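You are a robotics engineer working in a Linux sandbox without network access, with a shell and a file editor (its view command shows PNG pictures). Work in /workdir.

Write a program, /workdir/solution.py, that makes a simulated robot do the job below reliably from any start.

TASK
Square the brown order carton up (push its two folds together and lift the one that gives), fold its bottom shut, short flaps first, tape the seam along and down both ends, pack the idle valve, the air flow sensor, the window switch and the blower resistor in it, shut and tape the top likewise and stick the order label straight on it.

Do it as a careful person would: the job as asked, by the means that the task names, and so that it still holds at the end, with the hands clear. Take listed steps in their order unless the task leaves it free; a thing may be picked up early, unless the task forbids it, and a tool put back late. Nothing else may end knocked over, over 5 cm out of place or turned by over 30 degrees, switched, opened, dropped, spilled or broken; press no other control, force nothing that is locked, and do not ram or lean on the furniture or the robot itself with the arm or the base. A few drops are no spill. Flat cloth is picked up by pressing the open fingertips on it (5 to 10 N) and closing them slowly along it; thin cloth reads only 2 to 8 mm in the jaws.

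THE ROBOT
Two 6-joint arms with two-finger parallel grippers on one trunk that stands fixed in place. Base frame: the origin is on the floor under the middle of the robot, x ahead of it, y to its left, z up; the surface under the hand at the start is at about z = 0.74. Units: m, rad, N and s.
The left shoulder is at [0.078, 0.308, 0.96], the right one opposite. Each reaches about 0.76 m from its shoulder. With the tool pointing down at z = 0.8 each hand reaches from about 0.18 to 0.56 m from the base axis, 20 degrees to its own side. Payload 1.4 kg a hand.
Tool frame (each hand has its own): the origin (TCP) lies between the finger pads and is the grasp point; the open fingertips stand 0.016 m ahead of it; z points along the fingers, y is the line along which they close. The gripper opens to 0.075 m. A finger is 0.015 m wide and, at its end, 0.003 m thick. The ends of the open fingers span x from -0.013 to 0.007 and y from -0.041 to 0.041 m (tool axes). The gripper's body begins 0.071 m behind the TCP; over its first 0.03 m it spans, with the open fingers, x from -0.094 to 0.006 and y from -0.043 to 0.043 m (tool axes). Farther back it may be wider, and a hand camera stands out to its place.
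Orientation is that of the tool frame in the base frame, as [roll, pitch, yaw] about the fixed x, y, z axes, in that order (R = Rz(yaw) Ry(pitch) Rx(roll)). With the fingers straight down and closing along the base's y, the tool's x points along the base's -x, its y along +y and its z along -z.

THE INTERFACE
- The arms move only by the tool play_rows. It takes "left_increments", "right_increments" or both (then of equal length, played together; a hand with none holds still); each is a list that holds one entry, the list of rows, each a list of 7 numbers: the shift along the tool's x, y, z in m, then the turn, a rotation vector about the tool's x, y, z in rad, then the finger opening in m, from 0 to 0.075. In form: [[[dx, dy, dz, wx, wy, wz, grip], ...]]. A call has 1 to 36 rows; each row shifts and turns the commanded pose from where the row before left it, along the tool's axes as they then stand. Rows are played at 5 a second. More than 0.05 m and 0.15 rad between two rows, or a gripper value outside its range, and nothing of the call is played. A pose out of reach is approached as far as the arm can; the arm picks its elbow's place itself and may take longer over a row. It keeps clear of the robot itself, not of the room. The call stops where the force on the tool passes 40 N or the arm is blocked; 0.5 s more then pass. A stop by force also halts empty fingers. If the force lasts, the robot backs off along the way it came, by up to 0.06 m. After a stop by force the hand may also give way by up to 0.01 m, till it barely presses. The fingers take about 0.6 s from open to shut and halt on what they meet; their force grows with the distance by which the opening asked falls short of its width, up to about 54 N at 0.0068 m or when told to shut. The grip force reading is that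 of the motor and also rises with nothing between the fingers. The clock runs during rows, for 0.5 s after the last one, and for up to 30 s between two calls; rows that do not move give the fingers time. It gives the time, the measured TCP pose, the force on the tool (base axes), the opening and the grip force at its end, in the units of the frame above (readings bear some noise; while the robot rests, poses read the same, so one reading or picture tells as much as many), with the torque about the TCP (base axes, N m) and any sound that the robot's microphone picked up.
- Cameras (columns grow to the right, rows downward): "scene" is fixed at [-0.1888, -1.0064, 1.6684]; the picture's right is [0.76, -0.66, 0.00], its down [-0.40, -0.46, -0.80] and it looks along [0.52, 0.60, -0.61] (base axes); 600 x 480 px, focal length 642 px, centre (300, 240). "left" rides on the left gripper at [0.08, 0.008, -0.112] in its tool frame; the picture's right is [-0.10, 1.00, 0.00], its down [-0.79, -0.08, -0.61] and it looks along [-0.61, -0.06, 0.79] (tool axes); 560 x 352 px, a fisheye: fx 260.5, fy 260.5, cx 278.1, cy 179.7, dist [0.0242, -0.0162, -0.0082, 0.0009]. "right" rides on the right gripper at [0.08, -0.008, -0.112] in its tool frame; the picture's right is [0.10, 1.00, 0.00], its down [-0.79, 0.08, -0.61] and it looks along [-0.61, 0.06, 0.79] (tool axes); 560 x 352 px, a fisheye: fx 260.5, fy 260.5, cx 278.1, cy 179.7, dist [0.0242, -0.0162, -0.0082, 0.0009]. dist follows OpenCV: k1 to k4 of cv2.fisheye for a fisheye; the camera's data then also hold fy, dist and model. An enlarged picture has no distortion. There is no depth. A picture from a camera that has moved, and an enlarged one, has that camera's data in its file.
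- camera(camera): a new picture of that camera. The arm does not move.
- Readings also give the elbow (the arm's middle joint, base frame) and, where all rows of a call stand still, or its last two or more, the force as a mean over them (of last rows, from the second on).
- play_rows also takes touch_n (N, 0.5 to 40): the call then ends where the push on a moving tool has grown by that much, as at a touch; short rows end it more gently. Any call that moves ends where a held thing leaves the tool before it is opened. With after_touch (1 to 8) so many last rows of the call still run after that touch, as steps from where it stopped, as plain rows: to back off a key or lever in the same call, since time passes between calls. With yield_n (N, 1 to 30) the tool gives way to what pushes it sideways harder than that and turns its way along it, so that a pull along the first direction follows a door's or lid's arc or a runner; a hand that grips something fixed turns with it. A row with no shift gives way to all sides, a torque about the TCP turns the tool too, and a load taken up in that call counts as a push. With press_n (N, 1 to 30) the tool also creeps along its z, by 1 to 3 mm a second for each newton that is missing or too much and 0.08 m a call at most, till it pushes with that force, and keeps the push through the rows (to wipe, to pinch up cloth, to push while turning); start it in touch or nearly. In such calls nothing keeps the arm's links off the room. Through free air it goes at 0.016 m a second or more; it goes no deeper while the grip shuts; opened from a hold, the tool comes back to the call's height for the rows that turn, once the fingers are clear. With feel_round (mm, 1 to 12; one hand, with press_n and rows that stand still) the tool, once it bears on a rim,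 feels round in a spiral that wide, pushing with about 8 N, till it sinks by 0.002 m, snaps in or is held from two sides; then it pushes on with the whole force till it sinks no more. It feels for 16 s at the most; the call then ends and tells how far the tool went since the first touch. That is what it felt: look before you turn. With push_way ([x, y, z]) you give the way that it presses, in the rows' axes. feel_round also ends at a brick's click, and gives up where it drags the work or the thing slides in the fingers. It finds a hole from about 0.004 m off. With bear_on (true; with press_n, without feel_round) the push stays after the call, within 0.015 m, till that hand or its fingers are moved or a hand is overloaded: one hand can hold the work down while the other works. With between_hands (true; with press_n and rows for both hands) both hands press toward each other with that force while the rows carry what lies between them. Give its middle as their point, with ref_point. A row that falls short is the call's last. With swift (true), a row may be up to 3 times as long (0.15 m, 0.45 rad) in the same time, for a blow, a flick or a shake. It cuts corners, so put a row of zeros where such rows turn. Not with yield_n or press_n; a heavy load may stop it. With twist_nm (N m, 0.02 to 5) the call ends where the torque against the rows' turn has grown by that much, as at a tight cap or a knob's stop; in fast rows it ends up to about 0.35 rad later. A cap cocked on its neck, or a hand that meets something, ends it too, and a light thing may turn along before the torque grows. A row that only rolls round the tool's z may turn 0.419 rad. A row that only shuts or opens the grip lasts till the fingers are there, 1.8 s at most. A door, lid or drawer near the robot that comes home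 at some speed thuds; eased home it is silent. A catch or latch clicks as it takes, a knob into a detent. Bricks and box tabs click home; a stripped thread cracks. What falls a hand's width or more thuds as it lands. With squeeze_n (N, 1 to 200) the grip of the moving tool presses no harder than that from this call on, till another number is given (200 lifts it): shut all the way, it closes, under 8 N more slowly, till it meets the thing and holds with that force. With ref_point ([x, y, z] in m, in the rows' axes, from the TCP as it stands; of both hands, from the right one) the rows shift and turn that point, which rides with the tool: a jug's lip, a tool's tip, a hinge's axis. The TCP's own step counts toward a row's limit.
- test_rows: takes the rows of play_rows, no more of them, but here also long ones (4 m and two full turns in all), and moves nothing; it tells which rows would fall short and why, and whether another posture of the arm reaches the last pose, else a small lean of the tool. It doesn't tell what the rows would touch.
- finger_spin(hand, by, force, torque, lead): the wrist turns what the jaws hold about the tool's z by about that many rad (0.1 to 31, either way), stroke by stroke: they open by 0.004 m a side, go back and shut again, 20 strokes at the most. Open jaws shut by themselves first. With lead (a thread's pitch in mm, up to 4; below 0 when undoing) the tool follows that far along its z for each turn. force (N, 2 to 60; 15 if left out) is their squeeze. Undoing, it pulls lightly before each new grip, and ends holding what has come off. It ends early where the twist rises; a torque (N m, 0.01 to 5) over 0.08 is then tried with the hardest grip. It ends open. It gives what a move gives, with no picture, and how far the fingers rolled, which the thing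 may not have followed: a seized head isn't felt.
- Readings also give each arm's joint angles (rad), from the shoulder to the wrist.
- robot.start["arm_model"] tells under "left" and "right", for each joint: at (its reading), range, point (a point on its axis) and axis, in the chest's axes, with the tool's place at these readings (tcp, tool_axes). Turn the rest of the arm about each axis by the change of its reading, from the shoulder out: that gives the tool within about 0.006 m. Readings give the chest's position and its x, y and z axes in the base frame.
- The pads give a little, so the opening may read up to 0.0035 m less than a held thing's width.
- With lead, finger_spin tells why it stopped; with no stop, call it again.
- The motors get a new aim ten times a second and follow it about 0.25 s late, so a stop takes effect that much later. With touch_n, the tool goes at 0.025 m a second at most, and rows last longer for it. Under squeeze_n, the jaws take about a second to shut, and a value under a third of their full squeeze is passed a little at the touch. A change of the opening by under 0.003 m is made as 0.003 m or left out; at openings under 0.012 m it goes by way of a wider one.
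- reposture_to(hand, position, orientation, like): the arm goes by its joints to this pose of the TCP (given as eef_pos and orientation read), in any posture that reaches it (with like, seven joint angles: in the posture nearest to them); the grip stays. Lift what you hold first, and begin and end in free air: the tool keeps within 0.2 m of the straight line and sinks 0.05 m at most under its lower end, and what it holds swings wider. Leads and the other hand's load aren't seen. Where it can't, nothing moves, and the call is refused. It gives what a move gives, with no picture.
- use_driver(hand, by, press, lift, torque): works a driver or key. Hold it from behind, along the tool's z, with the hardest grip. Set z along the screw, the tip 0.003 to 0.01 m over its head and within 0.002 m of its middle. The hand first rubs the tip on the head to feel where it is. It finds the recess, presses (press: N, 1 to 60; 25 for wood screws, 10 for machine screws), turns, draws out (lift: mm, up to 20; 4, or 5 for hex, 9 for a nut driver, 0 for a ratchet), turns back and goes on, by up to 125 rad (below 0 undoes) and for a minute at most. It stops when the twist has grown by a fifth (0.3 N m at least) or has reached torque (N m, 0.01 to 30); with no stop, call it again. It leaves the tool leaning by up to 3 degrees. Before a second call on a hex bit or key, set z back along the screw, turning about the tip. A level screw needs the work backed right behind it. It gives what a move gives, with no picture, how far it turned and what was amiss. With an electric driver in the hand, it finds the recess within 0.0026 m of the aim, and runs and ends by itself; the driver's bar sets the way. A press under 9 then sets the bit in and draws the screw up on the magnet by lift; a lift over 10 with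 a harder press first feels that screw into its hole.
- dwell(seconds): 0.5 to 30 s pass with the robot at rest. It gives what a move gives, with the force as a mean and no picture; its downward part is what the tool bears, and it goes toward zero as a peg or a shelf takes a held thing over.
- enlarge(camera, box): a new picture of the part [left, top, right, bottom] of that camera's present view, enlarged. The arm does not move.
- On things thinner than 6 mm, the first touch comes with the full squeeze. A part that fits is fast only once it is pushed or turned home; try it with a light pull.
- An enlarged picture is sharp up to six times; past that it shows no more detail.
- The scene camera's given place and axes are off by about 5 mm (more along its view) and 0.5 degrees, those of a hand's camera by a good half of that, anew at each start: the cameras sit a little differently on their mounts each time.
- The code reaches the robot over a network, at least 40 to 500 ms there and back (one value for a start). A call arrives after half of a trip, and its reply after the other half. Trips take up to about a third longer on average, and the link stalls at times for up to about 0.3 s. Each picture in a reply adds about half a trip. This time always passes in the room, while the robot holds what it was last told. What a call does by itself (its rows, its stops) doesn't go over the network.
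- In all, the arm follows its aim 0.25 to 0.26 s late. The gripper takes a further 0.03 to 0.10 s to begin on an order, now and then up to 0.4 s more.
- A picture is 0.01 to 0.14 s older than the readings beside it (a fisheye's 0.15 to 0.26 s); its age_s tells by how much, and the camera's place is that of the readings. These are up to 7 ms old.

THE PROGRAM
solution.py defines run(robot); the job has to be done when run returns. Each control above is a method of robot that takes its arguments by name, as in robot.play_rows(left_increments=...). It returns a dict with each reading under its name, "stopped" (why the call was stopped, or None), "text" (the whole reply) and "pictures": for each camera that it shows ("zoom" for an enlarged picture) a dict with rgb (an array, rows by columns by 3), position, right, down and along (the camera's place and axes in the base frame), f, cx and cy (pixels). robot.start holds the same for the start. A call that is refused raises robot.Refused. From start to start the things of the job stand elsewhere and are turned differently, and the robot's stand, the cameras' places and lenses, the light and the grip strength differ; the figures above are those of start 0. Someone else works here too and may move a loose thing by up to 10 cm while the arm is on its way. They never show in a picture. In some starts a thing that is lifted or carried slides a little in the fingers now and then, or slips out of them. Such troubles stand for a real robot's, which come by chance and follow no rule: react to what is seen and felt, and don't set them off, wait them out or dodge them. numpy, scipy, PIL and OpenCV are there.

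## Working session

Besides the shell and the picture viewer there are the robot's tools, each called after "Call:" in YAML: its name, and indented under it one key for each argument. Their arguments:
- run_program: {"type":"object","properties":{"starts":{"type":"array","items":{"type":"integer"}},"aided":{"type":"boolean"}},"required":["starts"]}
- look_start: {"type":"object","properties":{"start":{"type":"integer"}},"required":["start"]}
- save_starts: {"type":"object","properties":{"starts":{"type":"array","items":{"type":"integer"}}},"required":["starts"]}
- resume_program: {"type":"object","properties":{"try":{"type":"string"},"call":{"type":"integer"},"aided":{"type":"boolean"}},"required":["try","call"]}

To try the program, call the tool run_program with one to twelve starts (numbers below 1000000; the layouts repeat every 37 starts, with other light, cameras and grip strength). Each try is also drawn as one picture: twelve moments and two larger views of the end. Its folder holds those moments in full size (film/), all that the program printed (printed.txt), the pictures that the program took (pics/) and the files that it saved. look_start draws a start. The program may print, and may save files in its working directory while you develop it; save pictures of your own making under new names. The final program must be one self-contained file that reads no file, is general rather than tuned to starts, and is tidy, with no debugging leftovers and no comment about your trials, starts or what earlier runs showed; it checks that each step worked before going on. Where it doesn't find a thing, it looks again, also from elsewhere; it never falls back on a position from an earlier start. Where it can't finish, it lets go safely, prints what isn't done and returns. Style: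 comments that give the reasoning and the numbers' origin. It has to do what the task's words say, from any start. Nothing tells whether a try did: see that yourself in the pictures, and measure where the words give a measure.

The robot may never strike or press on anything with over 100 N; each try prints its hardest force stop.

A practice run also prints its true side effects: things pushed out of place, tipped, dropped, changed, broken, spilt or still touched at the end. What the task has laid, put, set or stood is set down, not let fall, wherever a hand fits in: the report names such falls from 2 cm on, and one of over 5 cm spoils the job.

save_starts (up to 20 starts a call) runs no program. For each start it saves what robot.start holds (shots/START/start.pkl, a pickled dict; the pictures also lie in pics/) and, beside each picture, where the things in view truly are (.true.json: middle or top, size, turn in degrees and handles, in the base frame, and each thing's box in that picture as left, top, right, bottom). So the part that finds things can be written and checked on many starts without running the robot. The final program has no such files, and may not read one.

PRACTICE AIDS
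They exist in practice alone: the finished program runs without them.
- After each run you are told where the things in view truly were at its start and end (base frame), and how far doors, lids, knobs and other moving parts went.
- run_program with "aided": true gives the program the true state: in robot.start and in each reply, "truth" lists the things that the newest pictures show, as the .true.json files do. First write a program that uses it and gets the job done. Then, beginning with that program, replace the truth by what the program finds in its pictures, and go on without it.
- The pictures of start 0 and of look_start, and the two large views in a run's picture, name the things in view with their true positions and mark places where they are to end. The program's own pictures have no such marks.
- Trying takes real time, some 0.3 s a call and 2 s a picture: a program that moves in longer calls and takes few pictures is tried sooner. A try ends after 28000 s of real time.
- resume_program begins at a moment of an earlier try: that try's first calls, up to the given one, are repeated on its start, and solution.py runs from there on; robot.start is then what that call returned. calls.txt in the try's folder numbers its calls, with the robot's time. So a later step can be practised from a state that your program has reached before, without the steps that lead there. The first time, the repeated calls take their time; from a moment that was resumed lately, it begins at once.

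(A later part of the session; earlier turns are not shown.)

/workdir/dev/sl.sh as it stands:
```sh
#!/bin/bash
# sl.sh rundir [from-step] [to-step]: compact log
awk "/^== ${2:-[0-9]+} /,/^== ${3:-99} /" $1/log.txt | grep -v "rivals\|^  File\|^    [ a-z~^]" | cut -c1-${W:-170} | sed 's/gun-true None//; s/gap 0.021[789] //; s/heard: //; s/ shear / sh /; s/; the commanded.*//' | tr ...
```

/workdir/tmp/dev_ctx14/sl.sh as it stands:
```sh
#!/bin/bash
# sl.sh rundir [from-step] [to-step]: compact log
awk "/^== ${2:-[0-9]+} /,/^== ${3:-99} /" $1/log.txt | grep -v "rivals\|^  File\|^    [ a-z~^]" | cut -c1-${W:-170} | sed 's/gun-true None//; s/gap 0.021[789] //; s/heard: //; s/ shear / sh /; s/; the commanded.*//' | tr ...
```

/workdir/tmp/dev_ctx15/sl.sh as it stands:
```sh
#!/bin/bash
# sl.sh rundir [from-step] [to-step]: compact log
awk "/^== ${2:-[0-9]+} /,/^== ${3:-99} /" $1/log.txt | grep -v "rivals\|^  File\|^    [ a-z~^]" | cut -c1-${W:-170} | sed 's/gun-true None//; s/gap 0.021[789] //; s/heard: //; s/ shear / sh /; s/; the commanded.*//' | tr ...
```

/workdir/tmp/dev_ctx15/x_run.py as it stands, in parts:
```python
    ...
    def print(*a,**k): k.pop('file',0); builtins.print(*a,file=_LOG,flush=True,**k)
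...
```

```bash
cd /workdir; ls runs/094_start106 | head -50; ls runs/094_start106/film; grep -v "^ *[lr] " runs/094_start106/log.txt | cut -c1-220 | head -60; cat dev/dbg.py | cut -c1-220
```

```text
calls.txt
film
film.png
found.pkl
log.txt
pics
printed.txt
s2.pkl
solution.py
00_0s.png
01_27s.png
02_48s.png
03_86s.png
04_113s.png
05_135s.png
06_171s.png
07_206s.png
08_260s.png
09_323s.png
10_378s.png
11_426s.png
== 0 finding the things [0] t=0
  gun [29] match 0.96 [ 0.324 -0.703  0.761] 4 [10.  6. -6.] 3.7
  parts [29] 0.457 0.020 y22 m0.92 | 0.323 0.043 y74 m0.84 | 0.435 -0.081 y-61 m0.64 | 0.298 -0.058 y-38 m0.65
SAVED found after call 29 t=50
== 1 making room [29] t=50
SAVED s2 after call 29 t=50
== 2 squaring the carton up [29] t=50
  cost here 0.4 best 0.4
open_carton right[0.62] [(-22, 29, -46)]
open_carton left[0.62] [(34, -15, -34)]
gap 0.012007350257802515 0.0119
  cost here 0.5 best 0.5
open_carton right[0.83] [(-22, 29, -45)]
open_carton left[0.83] [(34, -15, -34)]
gap 0.014579828866060084 0.0151
  cost here 1.2 best 1.2
open_carton right[2.42] [(-22, 29, -44)]
open_carton left[2.42] [(33, -16, -33)]
gap 0.009434871649544945 0.0099
  cost here 0.2 best 0.2
open_carton right[0.28] [(-23, 28, -47)]
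open_carton left[0.28] [(34, -14, -35)]
gap 0.017152307474317275 0.0171
  cost here 0.3 best 0.3
open_carton right[0.39] [(-23, 29, -46)]
open_carton left[0.39] [(34, -15, -35)]
gap 0.013207840274989205 0.013
  cost here 0.1 best 0.1
open_carton right[0.07] [(-22, 22, -46)]
open_carton left[0.07] [(28, -17, -43)]
gap 0.013022471453463032 0.013
  cost here 0.1 best 0.1
open_carton right[0.13] [(-20, 24, -50)]
open_carton left[0.13] [(25, -19, -46)]
gap 0.018433237501166065 0.018
  cost here 0.1 best 0.1
open_carton right[0.08] [(-20, 25, -49)]
open_carton left[0.08] [(25, -20, -46)]
gap 0.008659942500699746 0.0099
Traceback (most recent call last):
  File "solution.py", line 2680, in run
    g.persist(steps[k][1]); save(g,'s%d'%(k+1) if k else 'found')
    ~~~~~~~~~^^^^^^^^^^^^^
  File "solution.py", line 2502, in persist
    return step()
  File "solution.py", line 1468, in square_up
    raise Failed("the carton does not open")
<run_path>.Failed: the carton does not open

   t=425.4   box [ 0.248 -0.419  0.73 ] yaw -103.0 z [ 0.93 -0.29  0.23]
import pickle, time
np.set_printoptions(precision=4, suppress=True, linewidth=200)
TRUTH = {}
Arm.force=property(lambda self:np.array(self.readings[self.side + "_ft_force"]))
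_call0 = Arms.call
NCALL = [0]
def _take(r):
    for t in r.get('truth', []): TRUTH[t['name'].replace('brown order carton ', '')] = t
def _call(self, control, **a):
    r = _call0(self, control, **a); NCALL[0] += 1
    _take(r)
    if control in ('play_rows', 'dwell'):
        for l in r['text'].split('\n'):
            if l.strip() and not l.startswith(('clock', 'left_', 'right_', 'chest', 'left joints', 'right joints', 'truth', 'stops so far')): print('   >> [%d]' % NCALL[0], l[:200])
    return r
Arms.call = _call
_init0 = Arms.__init__
def _init(self, robot):
    _take(robot.start)
    if 'left_eef_pos' not in robot.start: robot.start.update(robot.dwell(seconds=.5)); NCALL[0] += 1
    _init0(self, robot)
Arms.__init__ = _init
def rep(g, h, tag=''):
    a = g.arm[h]; m = a.tool; c = a.aim
    print(tag, h, 'err', ((at(m, a.push_at) - at(c, a.push_at)) @ (g.carton.frame[:3,:3] if hasattr(g,'carton') else np.eye(3)) * 1000).round(), 'F', a.force, 'gap', a.gap)
def cam(g, c): return g.call('camera', camera=c)['pictures'][c]
def fproj(p, P):
    d = np.asarray(P) - p['position']; x, y, z = d @ p['right'], d @ p['down'], d @ p['along']
    if p.get('model') != 'fisheye': return np.stack([x / z * p['f'] + p['cx'], y / z * p['f'] + p['cy']], -1)
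    r = np.hypot(x, y) + 1e-12; t = np.arctan2(r, z); k = p['dist']
    t = t * (1 + k[0] * t**2 + k[1] * t**4 + k[2] * t**6 + k[3] * t**8)
    return np.stack([x / r * t * p['f'] + p['cx'], y / r * t * p['fy'] + p['cy']], -1)
_SC = []
def zoomat(g, P, w=150):
    if not _SC: _SC.append(cam(g, 'scene'))
    c = np.clip(fproj(_SC[0], P), [w / 2, w * .4], [600 - w / 2, 480 - w * .4])
    return g.call('enlarge', camera='scene', box=[int(b) for b in (c[0] - w / 2, c[1] - w * .4, c[0] + w / 2, c[1] + w * .4)])['pictures']['zoom']
def hzoom(g, h, P, w=200):
    c = np.clip(fproj(cam(g, h), P), [w / 2, w * .4], [560 - w / 2, 352 - w * .4])
    return g.call('enlarge', camera=h, box=[int(b) for b in (c[0] - w / 2, c[1] - w * .4, c[0] + w / 2, c[1] + w * .4)])['pictures']['zoom']
def angles(g, c='scene'):
    TRUTH.clear(); cam(g, c)
    short = lambda k: ''.join(w[0] for w in k.split())
    t = TRUTH.get('inside', {})
    print('   t=%.1f' % g.readings['clock'], ' '.join('%s=%.0f' % (short(k), t['now']) for k, t in sorted(TRUTH.items(), key=lambda x: x[0].split()[::-1]) if 'now' in t and abs(t['now'])>2.5 and 'wall' not in k), t.get('
class _P(pickle.Pickler):
    def persistent_id(self, o):
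        if isinstance(o, type) and o.__module__ == Arms.__module__: return o.__name__
class _U(pickle.Unpickler):
    def persistent_load(self, n): return globals()[n]
def save(g, name='state', **extra):
    import os
    if os.path.exists(name + '.pkl'): name += '_%d' % NCALL[0]
    _P(open(name + '.pkl', 'wb')).dump(({k: v for k, v in g.__dict__.items() if k not in ('robot', 'patches')}, extra, NCALL[0])); print('SAVED', name, 'after call', NCALL[0], 't=%.0f' % g.readings['clock'])
def load(g, run, name='state'):
    d, extra, n = _U(open('/workdir/runs/%s/%s.pkl' % (run, name), 'rb')).load()
    if hasattr(g, 'readings') and not globals().get('DRY'): d.pop('readings')
    g.__dict__.update(d); NCALL[0] += n
    for a in g.arm.values(): a.readings = g.readings
    return extra
def box_true(g,guess=None):
    """box frame from the truth of whatever is in view: origin mid walls, x along, z bottom->top"""
    TRUTH.clear()
    for c in ('scene','left','right'): cam(g,c)
    short = lambda k: ''.join(w[0] for w in k.split())
    print('   t=%.1f' % g.readings['clock'], ' '.join('%s=%.0f' % (short(k), t['now']) for k, t in sorted(TRUTH.items(), key=lambda x: x[0].split()[::-1]) if 'now' in t and abs(t['now'])>2.5 and k not in ('back wall','ri
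    return box_of(TRUTH)
def box_of(TRUTH,show=1):
    M={'left wall':None}
    A=[];B=[]
    for w,(x,y,h) in {'front':(0,.085,.0505),'back':(0,-.085,.0505),'left':(-.12,0,.0465),'right':(.12,0,.0465)}.items():
        if w+' wall' in TRUTH: A.append([x,y,0]);B.append(TRUTH[w+' wall']['centre'])
        for e,s in (('bottom',-1),('top',1)):
            k='%s %s flap'%(w,e)
            if k in TRUTH: A.append([x,y,s*h]);B.append(TRUTH[k]['pivot'])
    A=np.array(A,float);B=np.array(B)
    if len(A)<3: return None
    R=Rotation.align_vectors(B-B.mean(0),A-A.mean(0))[0].as_matrix();T=pose(B.mean(0)-R@A.mean(0),R)
    show and print('  box',T[:3,3].round(3),'yaw %.1f'%heading(T[:3,0]),'z',T[:3,2].round(2))
    return T
def dumpviews(views,name):
    pickle.dump([{k:v for k,v in w.__dict__.items() if k in ('name','rgb','frame','focal','centre','radii','hidden','joints')} for w in views],open(name+'.pkl','wb'))
def loadviews(f):
    out=[]
    for d in pickle.load(open(f,'rb')):
        v=object.__new__(View); v.__dict__.update(d); v.all_rays=np.float32(v.rays(np.indices(v.rgb.shape[:2])[::-1].transpose(1,2,0))); v.read_colours(); out.append(v)
    return out
def overlay(v,solids,k=2,col=(0,255,0),o=None):
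    if o is None: o=cv2.resize(v.rgb[...,::-1],None,fx=k,fy=k,interpolation=cv2.INTER_CUBIC)
    for c in solids:
        c=c.corners() if hasattr(c,'half') else c
        E=[(i,i|j) for i in range(8) for j in (1,2,4) if not i&j] if len(c)==8 else [(i,(i+2)%len(c)) for i in range(len(c))]
        for i,j in E: cv2.polylines(o,[np.int32(((v.project(np.linspace(c[i],c[j],12))+.5)*k-.5)*16)],False,col,1,cv2.LINE_AA,4)
    return o
def crop(o,v,P,w,k=2):
    c=v.project(P)*k; return cv2.getRectSubPix(o,(w,w),(float(c[0]),float(c[1])))
```

View /workdir/runs/094_start106/film.png

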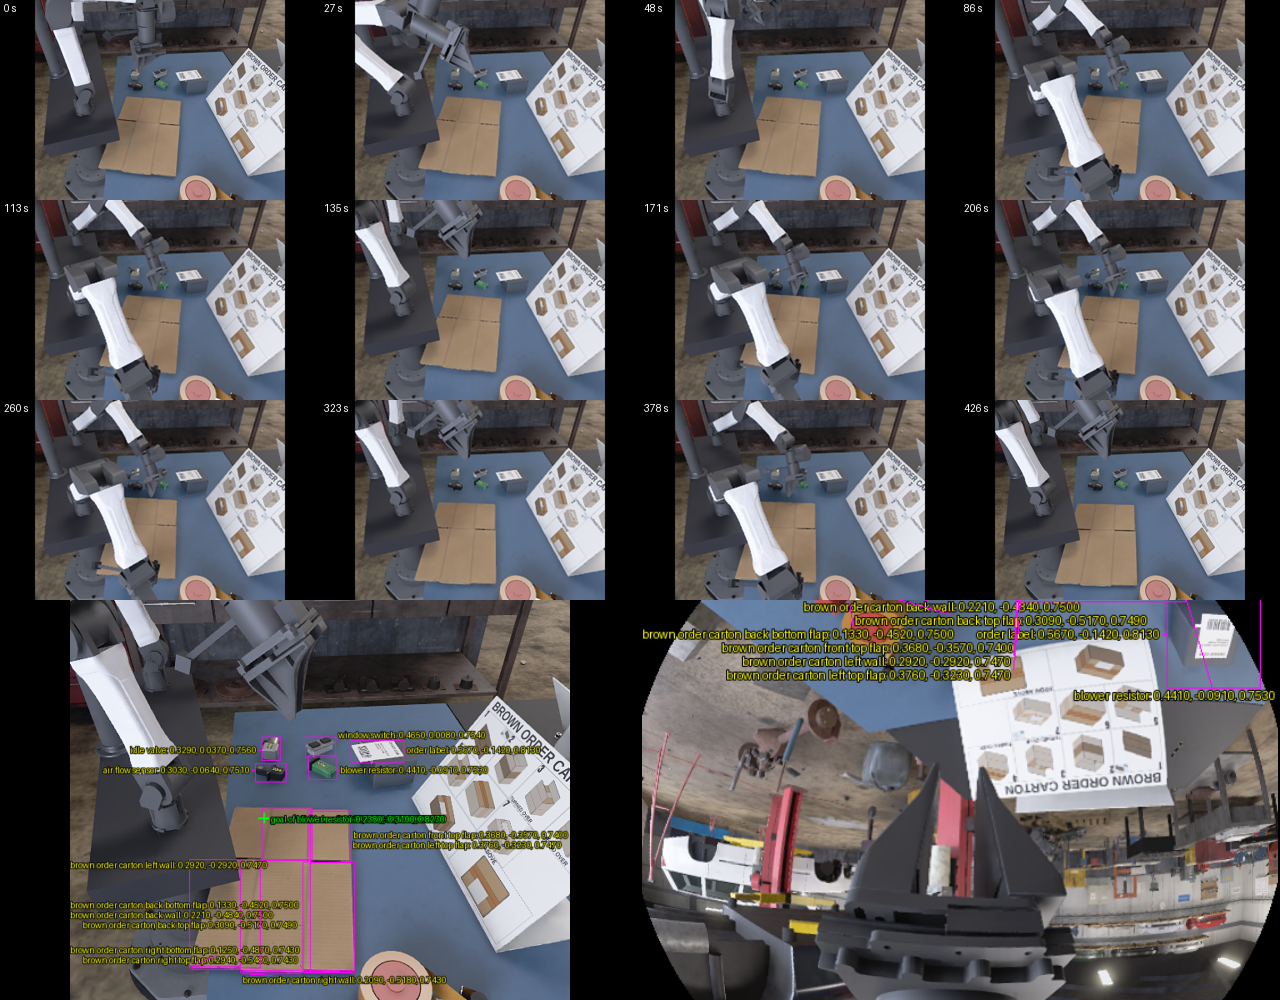

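```bash
cd /workdir; cat dev/x_fold.py | cut -c1-260; for r in runs/094_start*; do echo -n "${r##*start}: "; grep -c "^gap" $r/log.txt | tr '\n' ' '; grep -A3 "^gap" $r/log.txt | grep -v "^gap\|^--" | tail -3 | tr -s ' ' | tr '\n' '|'; echo; done
```

```text
import sys
DRY='dry' in sys.argv[0]
def say(*a,**k): print(*a,file=sys.stderr if DRY else sys.stdout,**k)
def show(side,way,w,tag=''):
    say(tag,[tuple(int(v) for v in np.degrees([np.pi-q[1:4].sum(),q[4],q[5]]).round()) for q in inverse(side,np.array(way))[0]])
def why(g,side,way,boxes,opening=None):
    out=[]
    for k,T in enumerate(way):
        q,room=inverse(side,T); c,r=body_balls(side,q,g.arm[side].grip if opening is None else opening,g.arm[side].load)
        bx=boxes[k] if isinstance(boxes[0],list) else boxes
        D=np.array([b.distance(c)-r for b in bx]+[g.gaps(side,q,[],opening)[1]])[:,2:]; i,j=np.unravel_index(D.argmin(),D.shape)
        out.append('room %.2f box%d ball%d %.0f'%(room,i,j+2,1000*D.min()))
    say(' | '.join(out))
def note(g,side,way,costs): show(side,way,0,sys._getframe(1).f_code.co_name+' '+side+str(np.round(costs,2)))
TRACE=True
def trace(g,side,tag,short=0):
    if TRACE:
        a=g.arm[side]; print('  ',side[0],tag,'err',((at(a.tool,a.push_at)-at(a.aim,a.push_at))*1000).round(),a.force.round(),end=''); None if short else angles(g) if TRACE>1 else print()
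def truth_line():
    short = lambda k: ''.join(w[0] for w in k.split())
    return ' '.join('%s=%.0f' % (short(k), t['now']) for k, t in sorted(TRUTH.items(), key=lambda x: x[0].split()[::-1]) if 'now' in t and abs(t['now'])>2.5 and k not in ('back wall','right wall') and not ('bottom' in k and abs(t['now']-90)<1.5))
def seen(g,views,c,match):
    B=box_of(TRUTH,0)
    print('  seen [%d] t=%.0f match %.3f'%(NCALL[0],g.readings['clock'],match),c.middle.round(3),'yaw %.1f shear %.1f'%(heading(c.frame[:3,0]),c.shear),'moved',((c.middle-g.carton.middle)*1000).round()[:2],'| true',truth_line(),*([] if B is None else [((c.midd
    cv2.imwrite('seen%04d.jpg'%NCALL[0],np.hstack([overlay(v,c.boxes(),1) for v in views]))
def seen_gun(g,views,match,G):
    t=TRUTH.get('red tape gun'); print('  gun [%d] match %.2f'%(NCALL[0],match),G[:3,3].round(3),round(heading(G[:3,0])),*([((G[:3,3]-t['centre'])*1000).round(),round(wrap(heading(G[:3,0])-t['yaw']),1)] if t else []))
    if len(views)<5 and not DRY: cv2.imwrite('seen%04d.jpg'%NCALL[0],np.hstack([overlay(v,[at(G,s) for s in GUN_SHAPE],1) for v in views]))
def gun_error(g,pic=0):
    if DRY or not g.carton: return
    a=g.arm[RIGHT]; G=a.tool@inv(g.gun_hold); TRUTH.clear(); (TRACE>1 or pic and 'truth' in g.readings) and cam(g,'scene'); t=TRUTH.get('red tape gun'); C=g.carton.frame; B=box_of(TRUTH,0); e=''
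    if t and B is not None and t.get('handles'):
        y=B[:3,1]*np.sign(B[:3,1]@C[:3,1]); c,h=[(np.array(p)-B[:3,3])@y*1000 for p in (t['centre'],t['handles'][0])]; e='TRUE h%.0f c%.0f r%.0f'%(h,c,c+1.5*(c-h))
    print('  [%d] gap %.4f roller'%(NCALL[0],a.gap),(at(inv(C)@G,ROLLER)*1000).round(),'F',(a.force@C[:3,:3]).round(),e,*[x for x in truth_line().split() if x[0] in 'fb' and 30<int(x.split('=')[1])<89])
    TRACE>1 and zoomat(g,at(G,ROLLER),150)

NAMES=('idle valve','air flow sensor','window switch','blower resistor')
def seen_parts(g,views,found):
    print('  parts [%d]'%NCALL[0],' | '.join('%.3f %.3f y%d m%.2f'%(*p[:2,3],wrap(heading(p[:3,0]),180),m) for p,m in found))
    if len(views)<5: cv2.imwrite('part%04d.jpg'%NCALL[0],np.hstack([overlay(v,[part_box(p,PART) for p,m in found],1) for v in views]))
def parts_true(g):
    if DRY: return
    print('   true',' | '.join('%s %s y%d t%d'%(n[0],(at(inv(g.carton.frame),TRUTH[n]['centre'])*1000).round(),wrap(TRUTH[n]['yaw']-heading(g.carton.frame[:3,0]),180),TRUTH[n].get('tilt',0)) for n in NAMES if n in TRUTH))
def label_true(g,side):
    if DRY or TRACE<2: return
    a=g.arm[side]; TRUTH.clear(); cam(g,'scene'); t=TRUTH.get('order label',{}); f=TRUTH.get('label feeder',{})
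    print('  [%d] gap %.4f tip'%(NCALL[0],a.gap),a.tip.round(3),'err',((a.tip-at(a.aim,TIP))*1000).round(),'F',a.force.round(),'label',t.get('centre'),t.get('yaw'),'tilt',t.get('tilt'),t.get('foot_top_z'),t.get('size'),'feeder',f.get('centre'))
    zoomat(g,t.get('centre',a.tip),110)
100: 3 stow right[2.3] [(8, 40, -114), (4, 39, -114), (4, 39, -114), (4, 39, -114), (4, 39, -114), (4, 39, -114), (4, 39, -114)]| r down 0.0395 err [33. 9. 61.] [-7. -0. 21.]| seen [381] t=826 match 0.854 [ 0.549 -0.213 0.79 ] yaw -42.8 shear 0.0 moved [ 33. -19.] | true ltf=-20 rtf=38 lw=89 [-6. 2. -9.] 1.2|
101: 11 stow right[2.9] [(12, -16, -108), (9, -15, -108), (5, -14, -109), (5, -14, -109), (5, -14, -109), (6, -14, -112), (5, -14, -109)]| r down 0.0337 err [-2. 0. -1.] [ 5. 2. -3.]| seen [570] t=1305 match 0.950 [ 0.511 -0.196 0.785] yaw -52.2 shear 0.0 moved [-5. 0.] | true lw=90 [ 5. -12. -6.] -2.1|
102: 1  r in err [ 1. -9. 4.] [ 5. -8. 1.] l 0 err [-4. -1. 1.] [-4. 9. 7.] r 0 err [ 3. 10. 4.] [ 1. -6. -2.]| l 0 err [-5. -2. 1.] [-2. 11. 8.] r 0 err [ 3. 12. 4.] [ 2. -11. -2.]| l 6 err [-5. -2. 1.] [-0. 12. 8.] r 6 err [ 1. 14. 4.] [ 4. -17. -1.]|
103: 2  l down 0.0490 err [ 1. 2. -0.] [ 1. -2. 2.]| work cost 30.8|workplace right[4.09] [(63, 55, -22)]|
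104: 9 stow right[3.85] [(13, -16, -111), (9, -15, -112), (6, -14, -112), (6, -14, -112), (6, -14, -112), (6, -14, -115), (6, -14, -112)]| r down 0.0388 err [ 4. -3. 2.] [ 7. 2. -2.]| seen [494] t=1226 match 0.964 [ 0.518 -0.131 0.784] yaw -40.7 shear 0.0 moved [-3. 1.] | true lw=89 [ 4. -2. -8.] -0.1|
105: 1  r in err [-2. -7. 3.] [-1. -7. 1.] l 0 err [-5. -3. 7.] [-1. 9. 6.] r 0 err [-3. -4. 3.] [ -2. -13. 0.]| l 0 err [-5. -4. 7.] [4. 8. 6.] r 0 err [-3. -2. 3.] [ -4. -14. 1.]| l 6 err [-5. -3. 7.] [ 2. 11. 8.] r 6 err [-3. -0. -3.] [ -5. -15. -2.]|
106: 8  r in err [ -4. -10. 5.] [-1. -7. 1.] l 0 err [-8. -0. -2.] [-0. 5. 3.] r 0 err [2. 2. 5.] [-2. -8. -1.]| l 0 err [-8. -2. -2.] [2. 5. 4.] r 0 err [3. 4. 6.] [ -4. -10. -1.]| l 6 err [-3. 1. -2.] [ 0. 12. 6.] r 6 err [ 1. 12. 5.] [ -4. -14. -2.]|
107: 7 stow right[2.38] [(38, -12, -107), (34, -11, -106), (30, -10, -106), (26, -10, -105), (22, -9, -105), (22, -9, -106), (22, -10, -102)]| r down 0.0436 err [3. 0. 1.] [ 4. 1. -4.]| seen [467] t=1270 match 0.977 [ 0.434 -0.23 0.795] yaw -54.9 shear 0.0 moved [-1. -0.] | true lw=90 [ 5. 9. -5.] 1.9|
108: 8 stow right[2.24] [(37, -8, -104), (33, -7, -104), (29, -7, -103), (25, -7, -103), (21, -6, -103), (21, -6, -104), (20, -7, -101)]| r down 0.0367 err [ 1. -3. -0.] [ 6. 2. -3.]| seen [460] t=1038 match 0.966 [ 0.5 -0.178 0.792] yaw -45.2 shear 0.0 moved [-1. 0.] | true lw=89 [ -5. 6. -10.] 0.1|
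109: 8 stow right[3.67] [(16, -18, -110), (13, -16, -110), (5, -14, -111), (5, -14, -111), (5, -14, -111), (6, -14, -115), (5, -14, -111)]| r down 0.0397 err [ 2. -1. 1.] [ 4. 2. -3.]| seen [486] t=1174 match 0.972 [ 0.458 -0.23 0.78 ] yaw -50.5 shear 0.0 moved [ 1. -1.] | true lw=90 [-6. 2. -5.] 0.7|
110: 5 stow right[2.79] [(34, -11, -108), (31, -10, -108), (27, -9, -108), (23, -8, -109), (23, -8, -109), (23, -8, -110), (22, -9, -106)]| r down 0.0493 err [ 15. -15. 16.] [ 4. -3. 1.]| seen [427] t=1051 match 0.965 [ 0.44 -0.248 0.795] yaw -55.5 shear 0.0 moved [0. 0.] | true lw=88 [-2. 3. -4.] -0.2|
111: 1  r in err [-3. -8. 2.] [ 2. -7. -0.] l 0 err [-7. -1. -1.] [-1. 6. 2.] r 0 err [-1. 4. 3.] [ 1. -8. -2.]| l 0 err [-8. -2. -1.] [-0. 7. 6.] r 0 err [-1. 6. 3.] [ 3. -15. -0.]| l 6 err [-8. -2. -1.] [ 0. 10. 6.] r 6 err [-2. 8. -2.] [ 2. -14. -1.]|
```

```bash
cd /workdir; dev/sl.sh runs/094_start106 1 4 | cut -c2900-3600; cat runs/094_start106/printed.txt | cut -c1-400 | head -30; python3 -c "
import cv2,numpy as np
f=['04_113s','06_171s','07_206s','08_260s']
im=[cv2.imread('runs/094_start106/film/%s.png'%n) for n in f]
print(im[0].shape)
cv2.imwrite('tmp/a.png',np.vstack([np.hstack(im[:2]),np.hstack(im[2:])]))"; sed -n 28,60p runs/094_start106/calls.txt | cut -c1-100; for r in runs/09[0-4]_start* runs/08[0-9]_start*; do n=$(dev/sl.sh $r 2 3 2>/dev/null | tr '|' '\n' | grep -c "^gap"); [ "$n" -gt 0 ] && echo -n "${r##*/}:$n "; done
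```

```text
]| l 16 err [-0 3 -2] [5 10 7] r 16 err [-0 18 4] [-5 -15 -0]| l 40 err [1 4 -2] [0 3 2] r 40 err [-4 -9 -18] [-1 -6 -2]|Traceback (most recent call last):|<run_path>.Failed: the carton does not open|| t=425.4 box [0.248 -0.419 0.73 ] yaw -103.0 z [0.93 -0.29 0.23]|
FAILED step 2 the carton does not open
(400, 640, 3)
28 49.7 s camera
29 49.9 s camera
30 67.5 s play_rows
31 73.4 s play_rows
32 74.5 s play_rows
33 75.6 s play_rows
34 76.7 s play_rows
35 77.8 s play_rows
36 79.5 s play_rows
37 81.0 s play_rows
38 82.4 s play_rows
39 83.3 s play_rows
40 85.6 s play_rows
41 90.1 s play_rows
42 94.4 s play_rows
43 97.3 s play_rows
44 98.4 s dwell
45 98.6 s camera
46 101.3 s play_rows
47 102.4 s dwell
48 102.5 s camera
49 106.9 s play_rows
50 111.2 s play_rows
51 112.7 s play_rows
52 113.7 s play_rows
53 114.8 s play_rows
54 115.9 s play_rows
55 117.6 s play_rows
56 119.0 s play_rows
57 120.5 s play_rows
58 121.4 s play_rows
59 123.7 s play_rows
60 128.2 s play_rows
094_start100:1 094_start101:3 094_start102:1 094_start103:1 094_start104:1 094_start105:1 094_start106:8 094_start107:1 094_start108:1 094_start109:1 094_start110:1 094_start111:1 082_start41:1 082_start42:1 082_start47:1 082_start50:1 082_start53:1 082_start60:1 082_start62:1 082_start64:1 082_start66:1 082_start83:1 
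```

View /workdir/tmp/a.png

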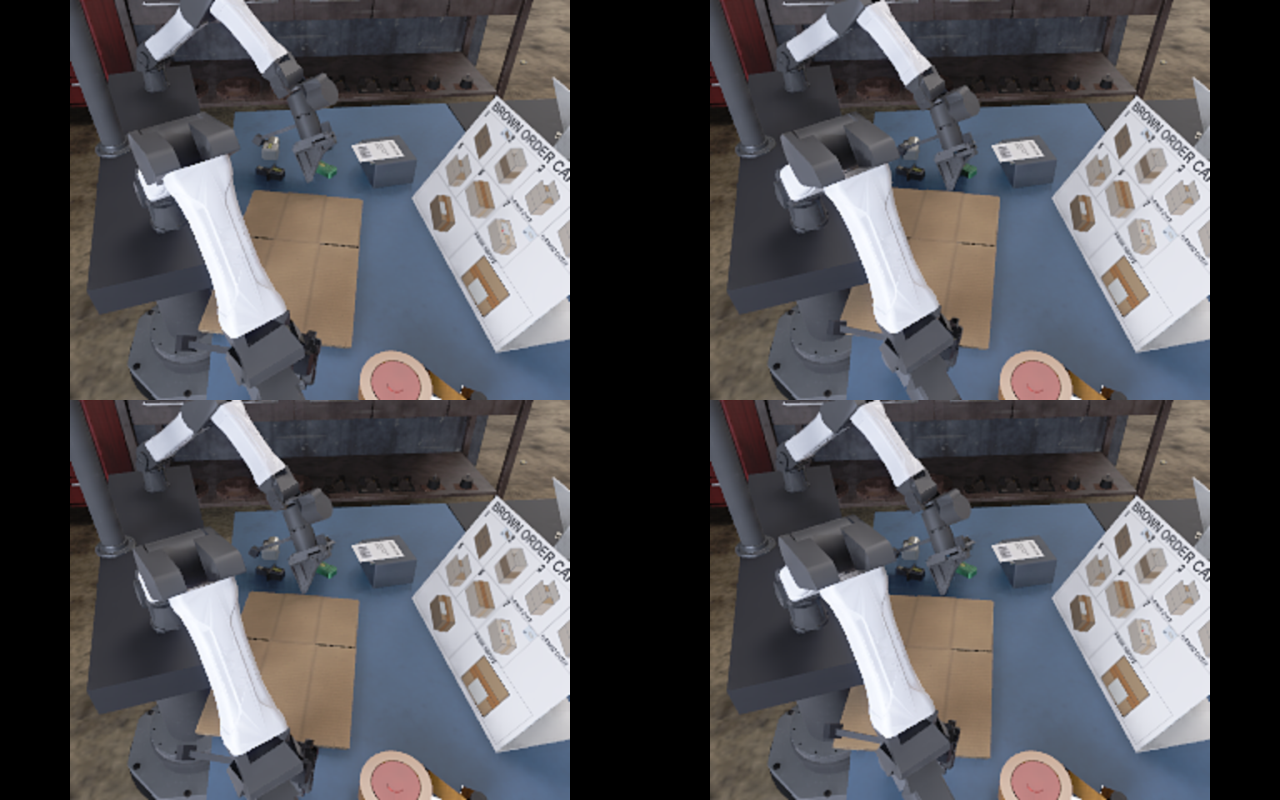

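```bash
cd /workdir; for r in runs/094_start10[01234578] runs/094_start110; do echo "${r##*/}: $(dev/sl.sh $r 2 3 | tr '|' '\n' | grep "err\|open_carton r" | sed -E 's/\] \[[^]]*\]/]/g; s/ err //g; s/open_carton right/\n  /' | tr -d '\n' | cut -c1-900)"; done; cat dev/m_body.py | sed -n 1,72p
```

```text
094_start100:  l there[5 11 3] r there[10 8 6]  [0.19] r in[0 -12 3] l 0[-4 0 3] r 0[-2 7 4] l 0[-4 -0 3] r 0[-3 9 4] l 6[-4 -1 3] r 6[-4 10 -2] l 7[-4 -2 4] r 7[-6 12 0] l 16[-4 -1 3] r 16[-10 10 -3] l 40[-4 -0 3] r 40[-5 6 -2] l 60[-4 -0 3] r 60[-5 8 -2] l 80[-4 -0 3] r 80[-8 14 -1] r 85[-7 -6 -7] r 136[-0 -4 -2]
094_start101:   [0.08] r in[1 -6 -1] l 0[-10 2 3] r 0[-8 24 8]  [0.23] r in[-2 -3 -0] l 0[-5 -2 3] r 0[-7 21 8]  [0.61] r in[-0 -5 -0] l 0[-6 -1 3] r 0[-4 8 1] l 0[-6 -2 3] r 0[-4 10 2] l 6[-6 -2 3] r 6[-8 10 -1] l 7[-6 -3 3] r 7[-11 12 0] l 16[-6 -2 3] r 16[-13 10 -3] l 40[-6 -2 3] r 40[-10 9 -1] l 60[-6 -2 3] r 60[-9 7 -3] l 80[-6 -2 3] r 80[-9 11 -3] r 85[-4 -10 -9] r 136[-1 -5 -3]
094_start102:   [0.88] r in[1 -9 4] l 0[-4 -1 1] r 0[3 10 4] l 0[-5 -2 1] r 0[3 12 4] l 6[-5 -2 1] r 6[1 14 4] l 7[-5 -4 1] r 7[0 16 3] l 16[-5 -3 1] r 16[-5 14 -3] l 40[-4 -1 1] r 40[-3 13 -0] l 60[-4 -1 1] r 60[-3 11 -2] l 80[-4 -1 1] r 80[-3 13 -2] r 85[-4 -14 -9] r 136[2 -4 -4]
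094_start103:  l there[7 -0 11] r there[4 -1 5]  [0.7] r in[-1 2 1] l 0[-5 -1 8] r 0[-1 9 2] l 0[-5 -2 9] r 0[-2 11 0] l 6[-5 -2 9] r 6[-3 12 1] l 7[-6 -3 10] r 7[-5 16 3] l 16[-5 -2 9] r 16[-8 14 1] l 40[-5 -1 9] r 40[-7 14 2] l 60[-5 -1 9] r 60[-9 19 1] l 80[-5 -1 9] r 80[-14 22 -3] r 85[-7 -9 -10] r 136[1 -4 -3]
094_start104:  l there[-2 9 0] r there[6 7 5]  [0.44] r in[1 -7 1] l 0[-2 -3 1] r 0[-1 2 1] l 0[-2 -3 1] r 0[-2 4 1] l 6[-2 -4 1] r 6[-5 5 -1] l 7[-2 -5 2] r 7[-8 8 -0] l 16[-2 -4 1] r 16[-7 6 -2] l 40[-2 -3 1] r 40[-5 6 1] l 60[-2 -3 1] r 60[-4 12 1] l 80[-2 -3 1] r 80[-12 14 -3] r 85[-8 -9 -10] r 136[1 -6 -4]
094_start105:   [0.52] r in[-2 -7 3] l 0[-5 -3 7] r 0[-3 -4 3] l 0[-5 -4 7] r 0[-3 -2 3] l 6[-5 -3 7] r 6[-3 -0 -3] l 7[-5 -3 7] r 7[-6 5 -2] l 16[-4 -2 7] r 16[-5 3 -3] l 40[-1 1 7] r 40[-1 4 1] l 60[1 1 8] r 60[-0 12 3] l 80[-5 -7 6] r 80[-2 14 -2] r 85[-7 -2 -9] r 136[-5 -5 -5]
094_start107:  l there[4 -1 3] r there[7 -2 6]  [0.13] r in[-1 -10 3] l 0[-4 -0 1] r 0[4 2 4] l 0[-4 -1 1] r 0[4 4 5] l 6[-4 -1 1] r 6[3 6 2] l 7[-3 -2 2] r 7[1 11 7] l 16[-3 -1 1] r 16[-2 10 5] l 40[-2 1 1] r 40[-3 9 2] l 60[-2 1 1] r 60[-3 11 1] l 80[-2 1 1] r 80[-4 8 -2] r 85[-5 -7 -7] r 136[-1 -5 -2]
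094_start108:  l there[5 4 -1] r there[7 6 8]  [0.16] r in[-0 -11 5] l 0[-5 -2 -0] r 0[2 7 6] l 0[-5 -3 0] r 0[2 9 6] l 6[-5 -3 0] r 6[-1 11 3] l 7[-6 -6 1] r 7[-2 14 5] l 16[-5 -4 0] r 16[-4 13 3] l 40[-4 -1 -0] r 40[-6 8 0] l 60[-4 -1 -0] r 60[-3 10 1] l 80[-4 -1 -0] r 80[-1 16 0] r 85[-4 -10 -6] r 136[-1 -5 -1]
094_start110:  l there[-5 10 -1] r there[-1 3 2]  [0.33] r in[-1 -1 -1] l 0[-4 3 0] r 0[-2 11 0] l 0[-4 2 1] r 0[-2 12 0] l 6[-4 2 1] r 6[-3 14 1] l 7[-4 1 2] r 7[-3 16 3] l 16[-4 2 1] r 16[-5 17 7] l 40[-4 3 0] r 40[-5 19 5] l 60[-4 3 0] r 60[-8 21 1] l 80[-4 3 0] r 80[-13 18 -6] r 85[-7 -11 -12] r 136[-5 -4 -5]

# ------------------------------------------------------------------ what may collide
# The arm and hand are a set of balls, everything else is boxes.

# One finger: x, distance outward from its pad, z and radius. It is a triangular
# plate, straight along its +x edge and thickening towards the palm.
FINGER = np.array([[0.000, 0.000, 0.010, 0.006], [-0.008, 0.001, -0.006, 0.009], [-0.003, 0.006, -0.026, 0.010],
                   [-0.031, 0.006, -0.026, 0.011], [-0.008, 0.012, -0.053, 0.016], [-0.045, 0.012, -0.053, 0.018],
                   [-0.078, 0.010, -0.063, 0.016]])
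# Palm, motor, camera stalk, camera and the ends of the fingers' rails: x, y, z and radius.
PALM = np.array([[-0.044, 0, -0.092, 0.049], [-0.044, 0, -0.135, 0.036], [0.010, 0, -0.138, 0.014],
                 [0.048, 0, -0.132, 0.014], [0.088, 0, -0.125, 0.028]]
                + [[x, y, -0.08, 0.012] for x in (-0.012, -0.076) for y in (-0.037, 0.037)])
# The four long edges of the shut fingers: where each begins at the tip, and the way it runs.
RIDGE_START = np.array([[x, y, 0.016] for x in (0.007, -0.008) for y in (0.003, -0.003)])
RIDGE_WAY = np.array([[x, y, -1] for x in (0, -1) for y in (0.36, -0.36)])


def hand_balls(opening):
    fingers = [(FINGER + [0, opening / 2, 0, 0]) * [1, sign, 1, 1] for sign in (1, -1)]
    return np.vstack([np.stack(fingers, 1).reshape(-1, 4), PALM])


def body_balls(side, q, opening, load=np.zeros((0, 4))):
    """Centres (... x n x 3) and radii of the balls of hand, load and arm; the two fingertips come first."""
    T, points, axes = skeleton(side, q)
    riding = np.vstack([hand_balls(opening), load])
    shoulder, elbow, cuff, wrist = (points[..., k, :] for k in range(1, 5))
    # The forearm is cranked: it leaves the elbow 0.06 m off the joint.
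    chord = unit(cuff - elbow)
    crank = cuff - 0.245 * (np.cos(FORE_BEND) * chord + np.sin(FORE_BEND) * cross(axes[..., 1, :], chord))
    links = [(wrist, 0.04), (wrist + 0.062 * axes[..., 4, :], 0.044), (cuff, 0.048), (elbow, 0.06)]
    links += [(cuff + t * (crank - cuff), 0.042) for t in (0.2, 0.4, 0.6, 0.8, 1.0)]
    links += [(shoulder + t * (elbow - shoulder), 0.048) for t in (0.0, 0.25, 0.5, 0.75)]
    centres = np.concatenate([riding[:, :3] @ np.swapaxes(T[..., :3, :3], -1, -2) + T[..., None, :3, 3],
                              np.stack([centre for centre, _ in links], -2)], -2)
    return centres, np.concatenate([riding[:, 3], [radius for _, radius in links]])


class Box:
    """A box, given by a frame and its lowest and highest corner in that frame."""

    SIGNS = np.array([[x, y, z] for x in (-1, 1) for y in (-1, 1) for z in (-1, 1)])

    def __init__(self, frame, low, high):
        self.frame = frame @ pose((np.asarray(low) + high) / 2)
        self.half = (np.asarray(high) - low) / 2

    def distance(self, points):
        """Below 0 inside."""
        beyond = np.abs((points - self.frame[:3, 3]) @ self.frame[:3, :3]) - self.half
        return length(np.maximum(beyond, 0)) + np.minimum(beyond.max(-1), 0)

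    def entry(self, starts, ways, margin=0.0):
        """After how many of their ways rays enter the box; infinite where they miss it."""
        ways = ways @ self.frame[:3, :3] + 1e-9
        middle, half = (self.frame[:3, 3] - starts) @ self.frame[:3, :3] / ways, (self.half + margin) / np.abs(ways)
        first = np.maximum((middle - half).max(-1), 0)
        return np.where(first < (middle + half).min(-1), first, np.inf)

    def corners(self):
        return at(self.frame, self.SIGNS * self.half)

    def points(self):
        return at(self.frame, grid(*(np.linspace(-1, 1, count) for count in (7, 5, 4))) * self.half)

    def placed(self, frame):
        return Box(frame @ self.frame, -self.half, self.half)


# The beam that carries both arms, and the mast behind them, as the scene camera shows them.
TRUNK = [Box(pose(), (-0.1, -0.44, 0.77), (0.17, 0.44, 0.85)), Box(pose(), (-0.1, -0.07, 0), (0.04, 0.07, 1.7))]
```

```bash
cd /workdir; ls runs/094_start105/film; sed -n 50,82p runs/094_start105/calls.txt | tr '\n' ';'; python3 -c "
import cv2,numpy as np,glob
f=sorted(glob.glob('runs/094_start105/film/*.png'))[-4:]
im=[cv2.imread(n)[:,70:570] for n in f]
cv2.imwrite('tmp/a.png',np.vstack([np.hstack(im[:2]),np.hstack(im[2:])]))"; sed -n 1,75p dev/m_fold.py
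```

```text
00_0s.png
01_14s.png
02_39s.png
03_53s.png
04_77s.png
05_91s.png
06_111s.png
07_150s.png
08_171s.png
09_191s.png
10_227s.png
11_228s.png
50 141.2 s dwell;51 145.1 s play_rows;52 148.2 s play_rows;53 149.5 s dwell;54 149.8 s camera;55 150.3 s camera;56 162.6 s play_rows;57 171.2 s play_rows;58 172.5 s play_rows;59 174.1 s play_rows;60 176.0 s play_rows;61 178.8 s play_rows;62 181.0 s play_rows;63 186.6 s play_rows;64 188.2 s play_rows;65 189.9 s play_rows;66 191.1 s play_rows;67 193.6 s play_rows;68 194.9 s dwell;69 195.2 s camera;70 195.8 s camera;71 200.3 s play_rows;72 201.6 s dwell;73 201.9 s camera;74 202.3 s camera;75 206.9 s play_rows;76 208.2 s dwell;77 208.5 s camera;78 209.0 s camera;79 212.5 s play_rows;80 214.7 s play_rows;81 216.6 s play_rows;82 218.9 s play_rows;
# ------------------------------------------------------------------ folding the flaps
# A crease resists with 0.25 to 0.5 N m, far more than the light carton's friction on
# the table can answer. So no flap is pushed from the side: it is pressed from above.

BITE = 0.025                                  # how far the fingers reach over a flap's edge


def astride(holds, carton, edge, angle, lean, reach, finger=0.0):
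    """Tool poses with the jaws across a flap. holds: place along the crease, tilt along it and which way round.
    The point that lies finger metres outward of the jaws' middle comes onto the flap, reach from the crease."""
    spot, tilt, turned = holds.T
    tilt = np.radians(tilt)[:, None]
    R = carton.flap(edge, lean)[:3, :3] @ frame_zy(np.sin(tilt) * Y - np.cos(tilt) * Z, turned[:, None] * X)
    point = at(carton.flap(edge, angle), spot[:, None] * Y + reach * Z)
    return held_at(point + finger * carton.flap(edge, lean)[:3, 0], R)


class Folding(Erecting):

    def plan_stroke(self, side, edge, angles, across, aside=0.0):
        """The fingers' underside stays within 25 degrees of level, so that friction holds both on the flap's edge
        and on the table. The hand comes from outside the carton, or from across it."""
        carton = self.carton
        inward, along, _, middle = carton.crease(edge)[:3].T
        backward = inward if across else -inward                  # from the fingertips to the wrist
        R = attitudes(side, middle, range(15, 86, 5), range(-70, 71, 10), range(-100, 101, 10))
        R = R[-R[:, :, 2] @ backward > 0.8 * np.abs(R[:, :, 2] @ along)]
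        ridges = RIDGE_WAY @ np.swapaxes(R, 1, 2)
        slopes = np.degrees(np.arctan2(ridges[..., 2], ridges @ backward))
        slope, lowest = slopes.min(1), (np.arange(len(R)), slopes.argmin(1))
        tips, ridges = (RIDGE_START @ np.swapaxes(R, 1, 2))[lowest], ridges[lowest]
        bearing = tips + BITE * ridges / length(cross(ridges, along))[:, None]
        steps, liking = [], []
        for angle in angles:
            point, under = at(carton.flap(edge, angle), FLAP * Z), bearing
            if not across:
                off = slope - np.interp(angle, (0, 30, 70, 90, 120), (0, 8, 10, 14, 40))
            elif angle < 80:
                off = slope - 8
            else:
                point, under = at(carton.flap(edge, angle), (FLAP - BITE) * Z), tips
                off = np.minimum(slope - 20, 0)
            fit = np.abs(off) < 9
            if not fit.any():
                return None, np.inf
            spots = np.repeat(np.linspace(-1, 1, 3) * (0.02 if edge in ENDS else 0.035), fit.sum())
            steps.append(pose(point + (aside + spots[:, None]) * along - np.tile(under[fit], (3, 1)), np.tile(R[fit], (3, 1, 1))))
            liking.append(10 * np.abs(spots) + np.tile(off[fit] / 12, 3) ** 2)
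        boxes = self.boxes("carton") + (carton.boxes(left=180, right=90) if edge == LEFT else carton.boxes(**{edge: 180}))
        way, worst = self.choose(side, steps, [boxes] * len(steps), liking, opening=0, alone=True)
        return way, worst + 0.3 * across

    def hold_near_flap(self, way):
        """The left hand keeps it level from beyond the carton's end, clear of the right flap and of the hand that folds that."""
        spots = at(self.carton.flap(NEAR, 98), grid([0], (0.02, 0.03, 0.04), (0.045, 0.06)))
        options = np.concatenate([poking(spot, attitudes(LEFT, spot, range(20, 66, 5), rolls=range(-45, 46, 15)), Z) for spot in spots])
        boxes = self.boxes("carton") + [box for angle in (0, 30, 60, 90) for box in self.carton.boxes(near=180, right=angle)]
        T = self.beside(LEFT, options, 0.06, boxes, 0, swept(RIGHT, way))
        self.go_both({LEFT: pose(0.06 * Z) @ T, RIGHT: pose(0.03 * Z) @ way[0]})
        self.line({LEFT: T}, pace=0.01, push={LEFT: -4 * Z})
        trace(self, LEFT, 'hold')

    def stroke(self, side, edge, angles, way):
        """Lay the shut fingers flat on a flap's edge and stroke it over. Gives how many steps the flap followed."""
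        inward = self.carton.crease(edge)[:3, 0]
        for k, (angle, T) in enumerate(zip(angles, way)):
            # The weight that tips a short flap over, measured; a long crease takes more by its length.
            push = np.interp(angle, (0, 15, 50), (0.5, 1.2, 0)) * inward - np.interp(angle, (0, 15, 30, 70, 110), (3.5, 6.5, 7.5, 5, 3)) * Z
            if edge in SIDES:
                push *= LONG / SHORT * np.interp(angle, (45, 90), (1, 2.3 if edge == LEFT else 1))
            self.line({side: T}, pace=0.008, push={side: push})
            trace(self, side, angle)
            if edge in SIDES and self.arm[side].tip[2] > at(T, TIP)[2] + 0.016:       # it is wedged on a short flap
                self.stay([side], 10, push={side: push - 10 * Z})
```

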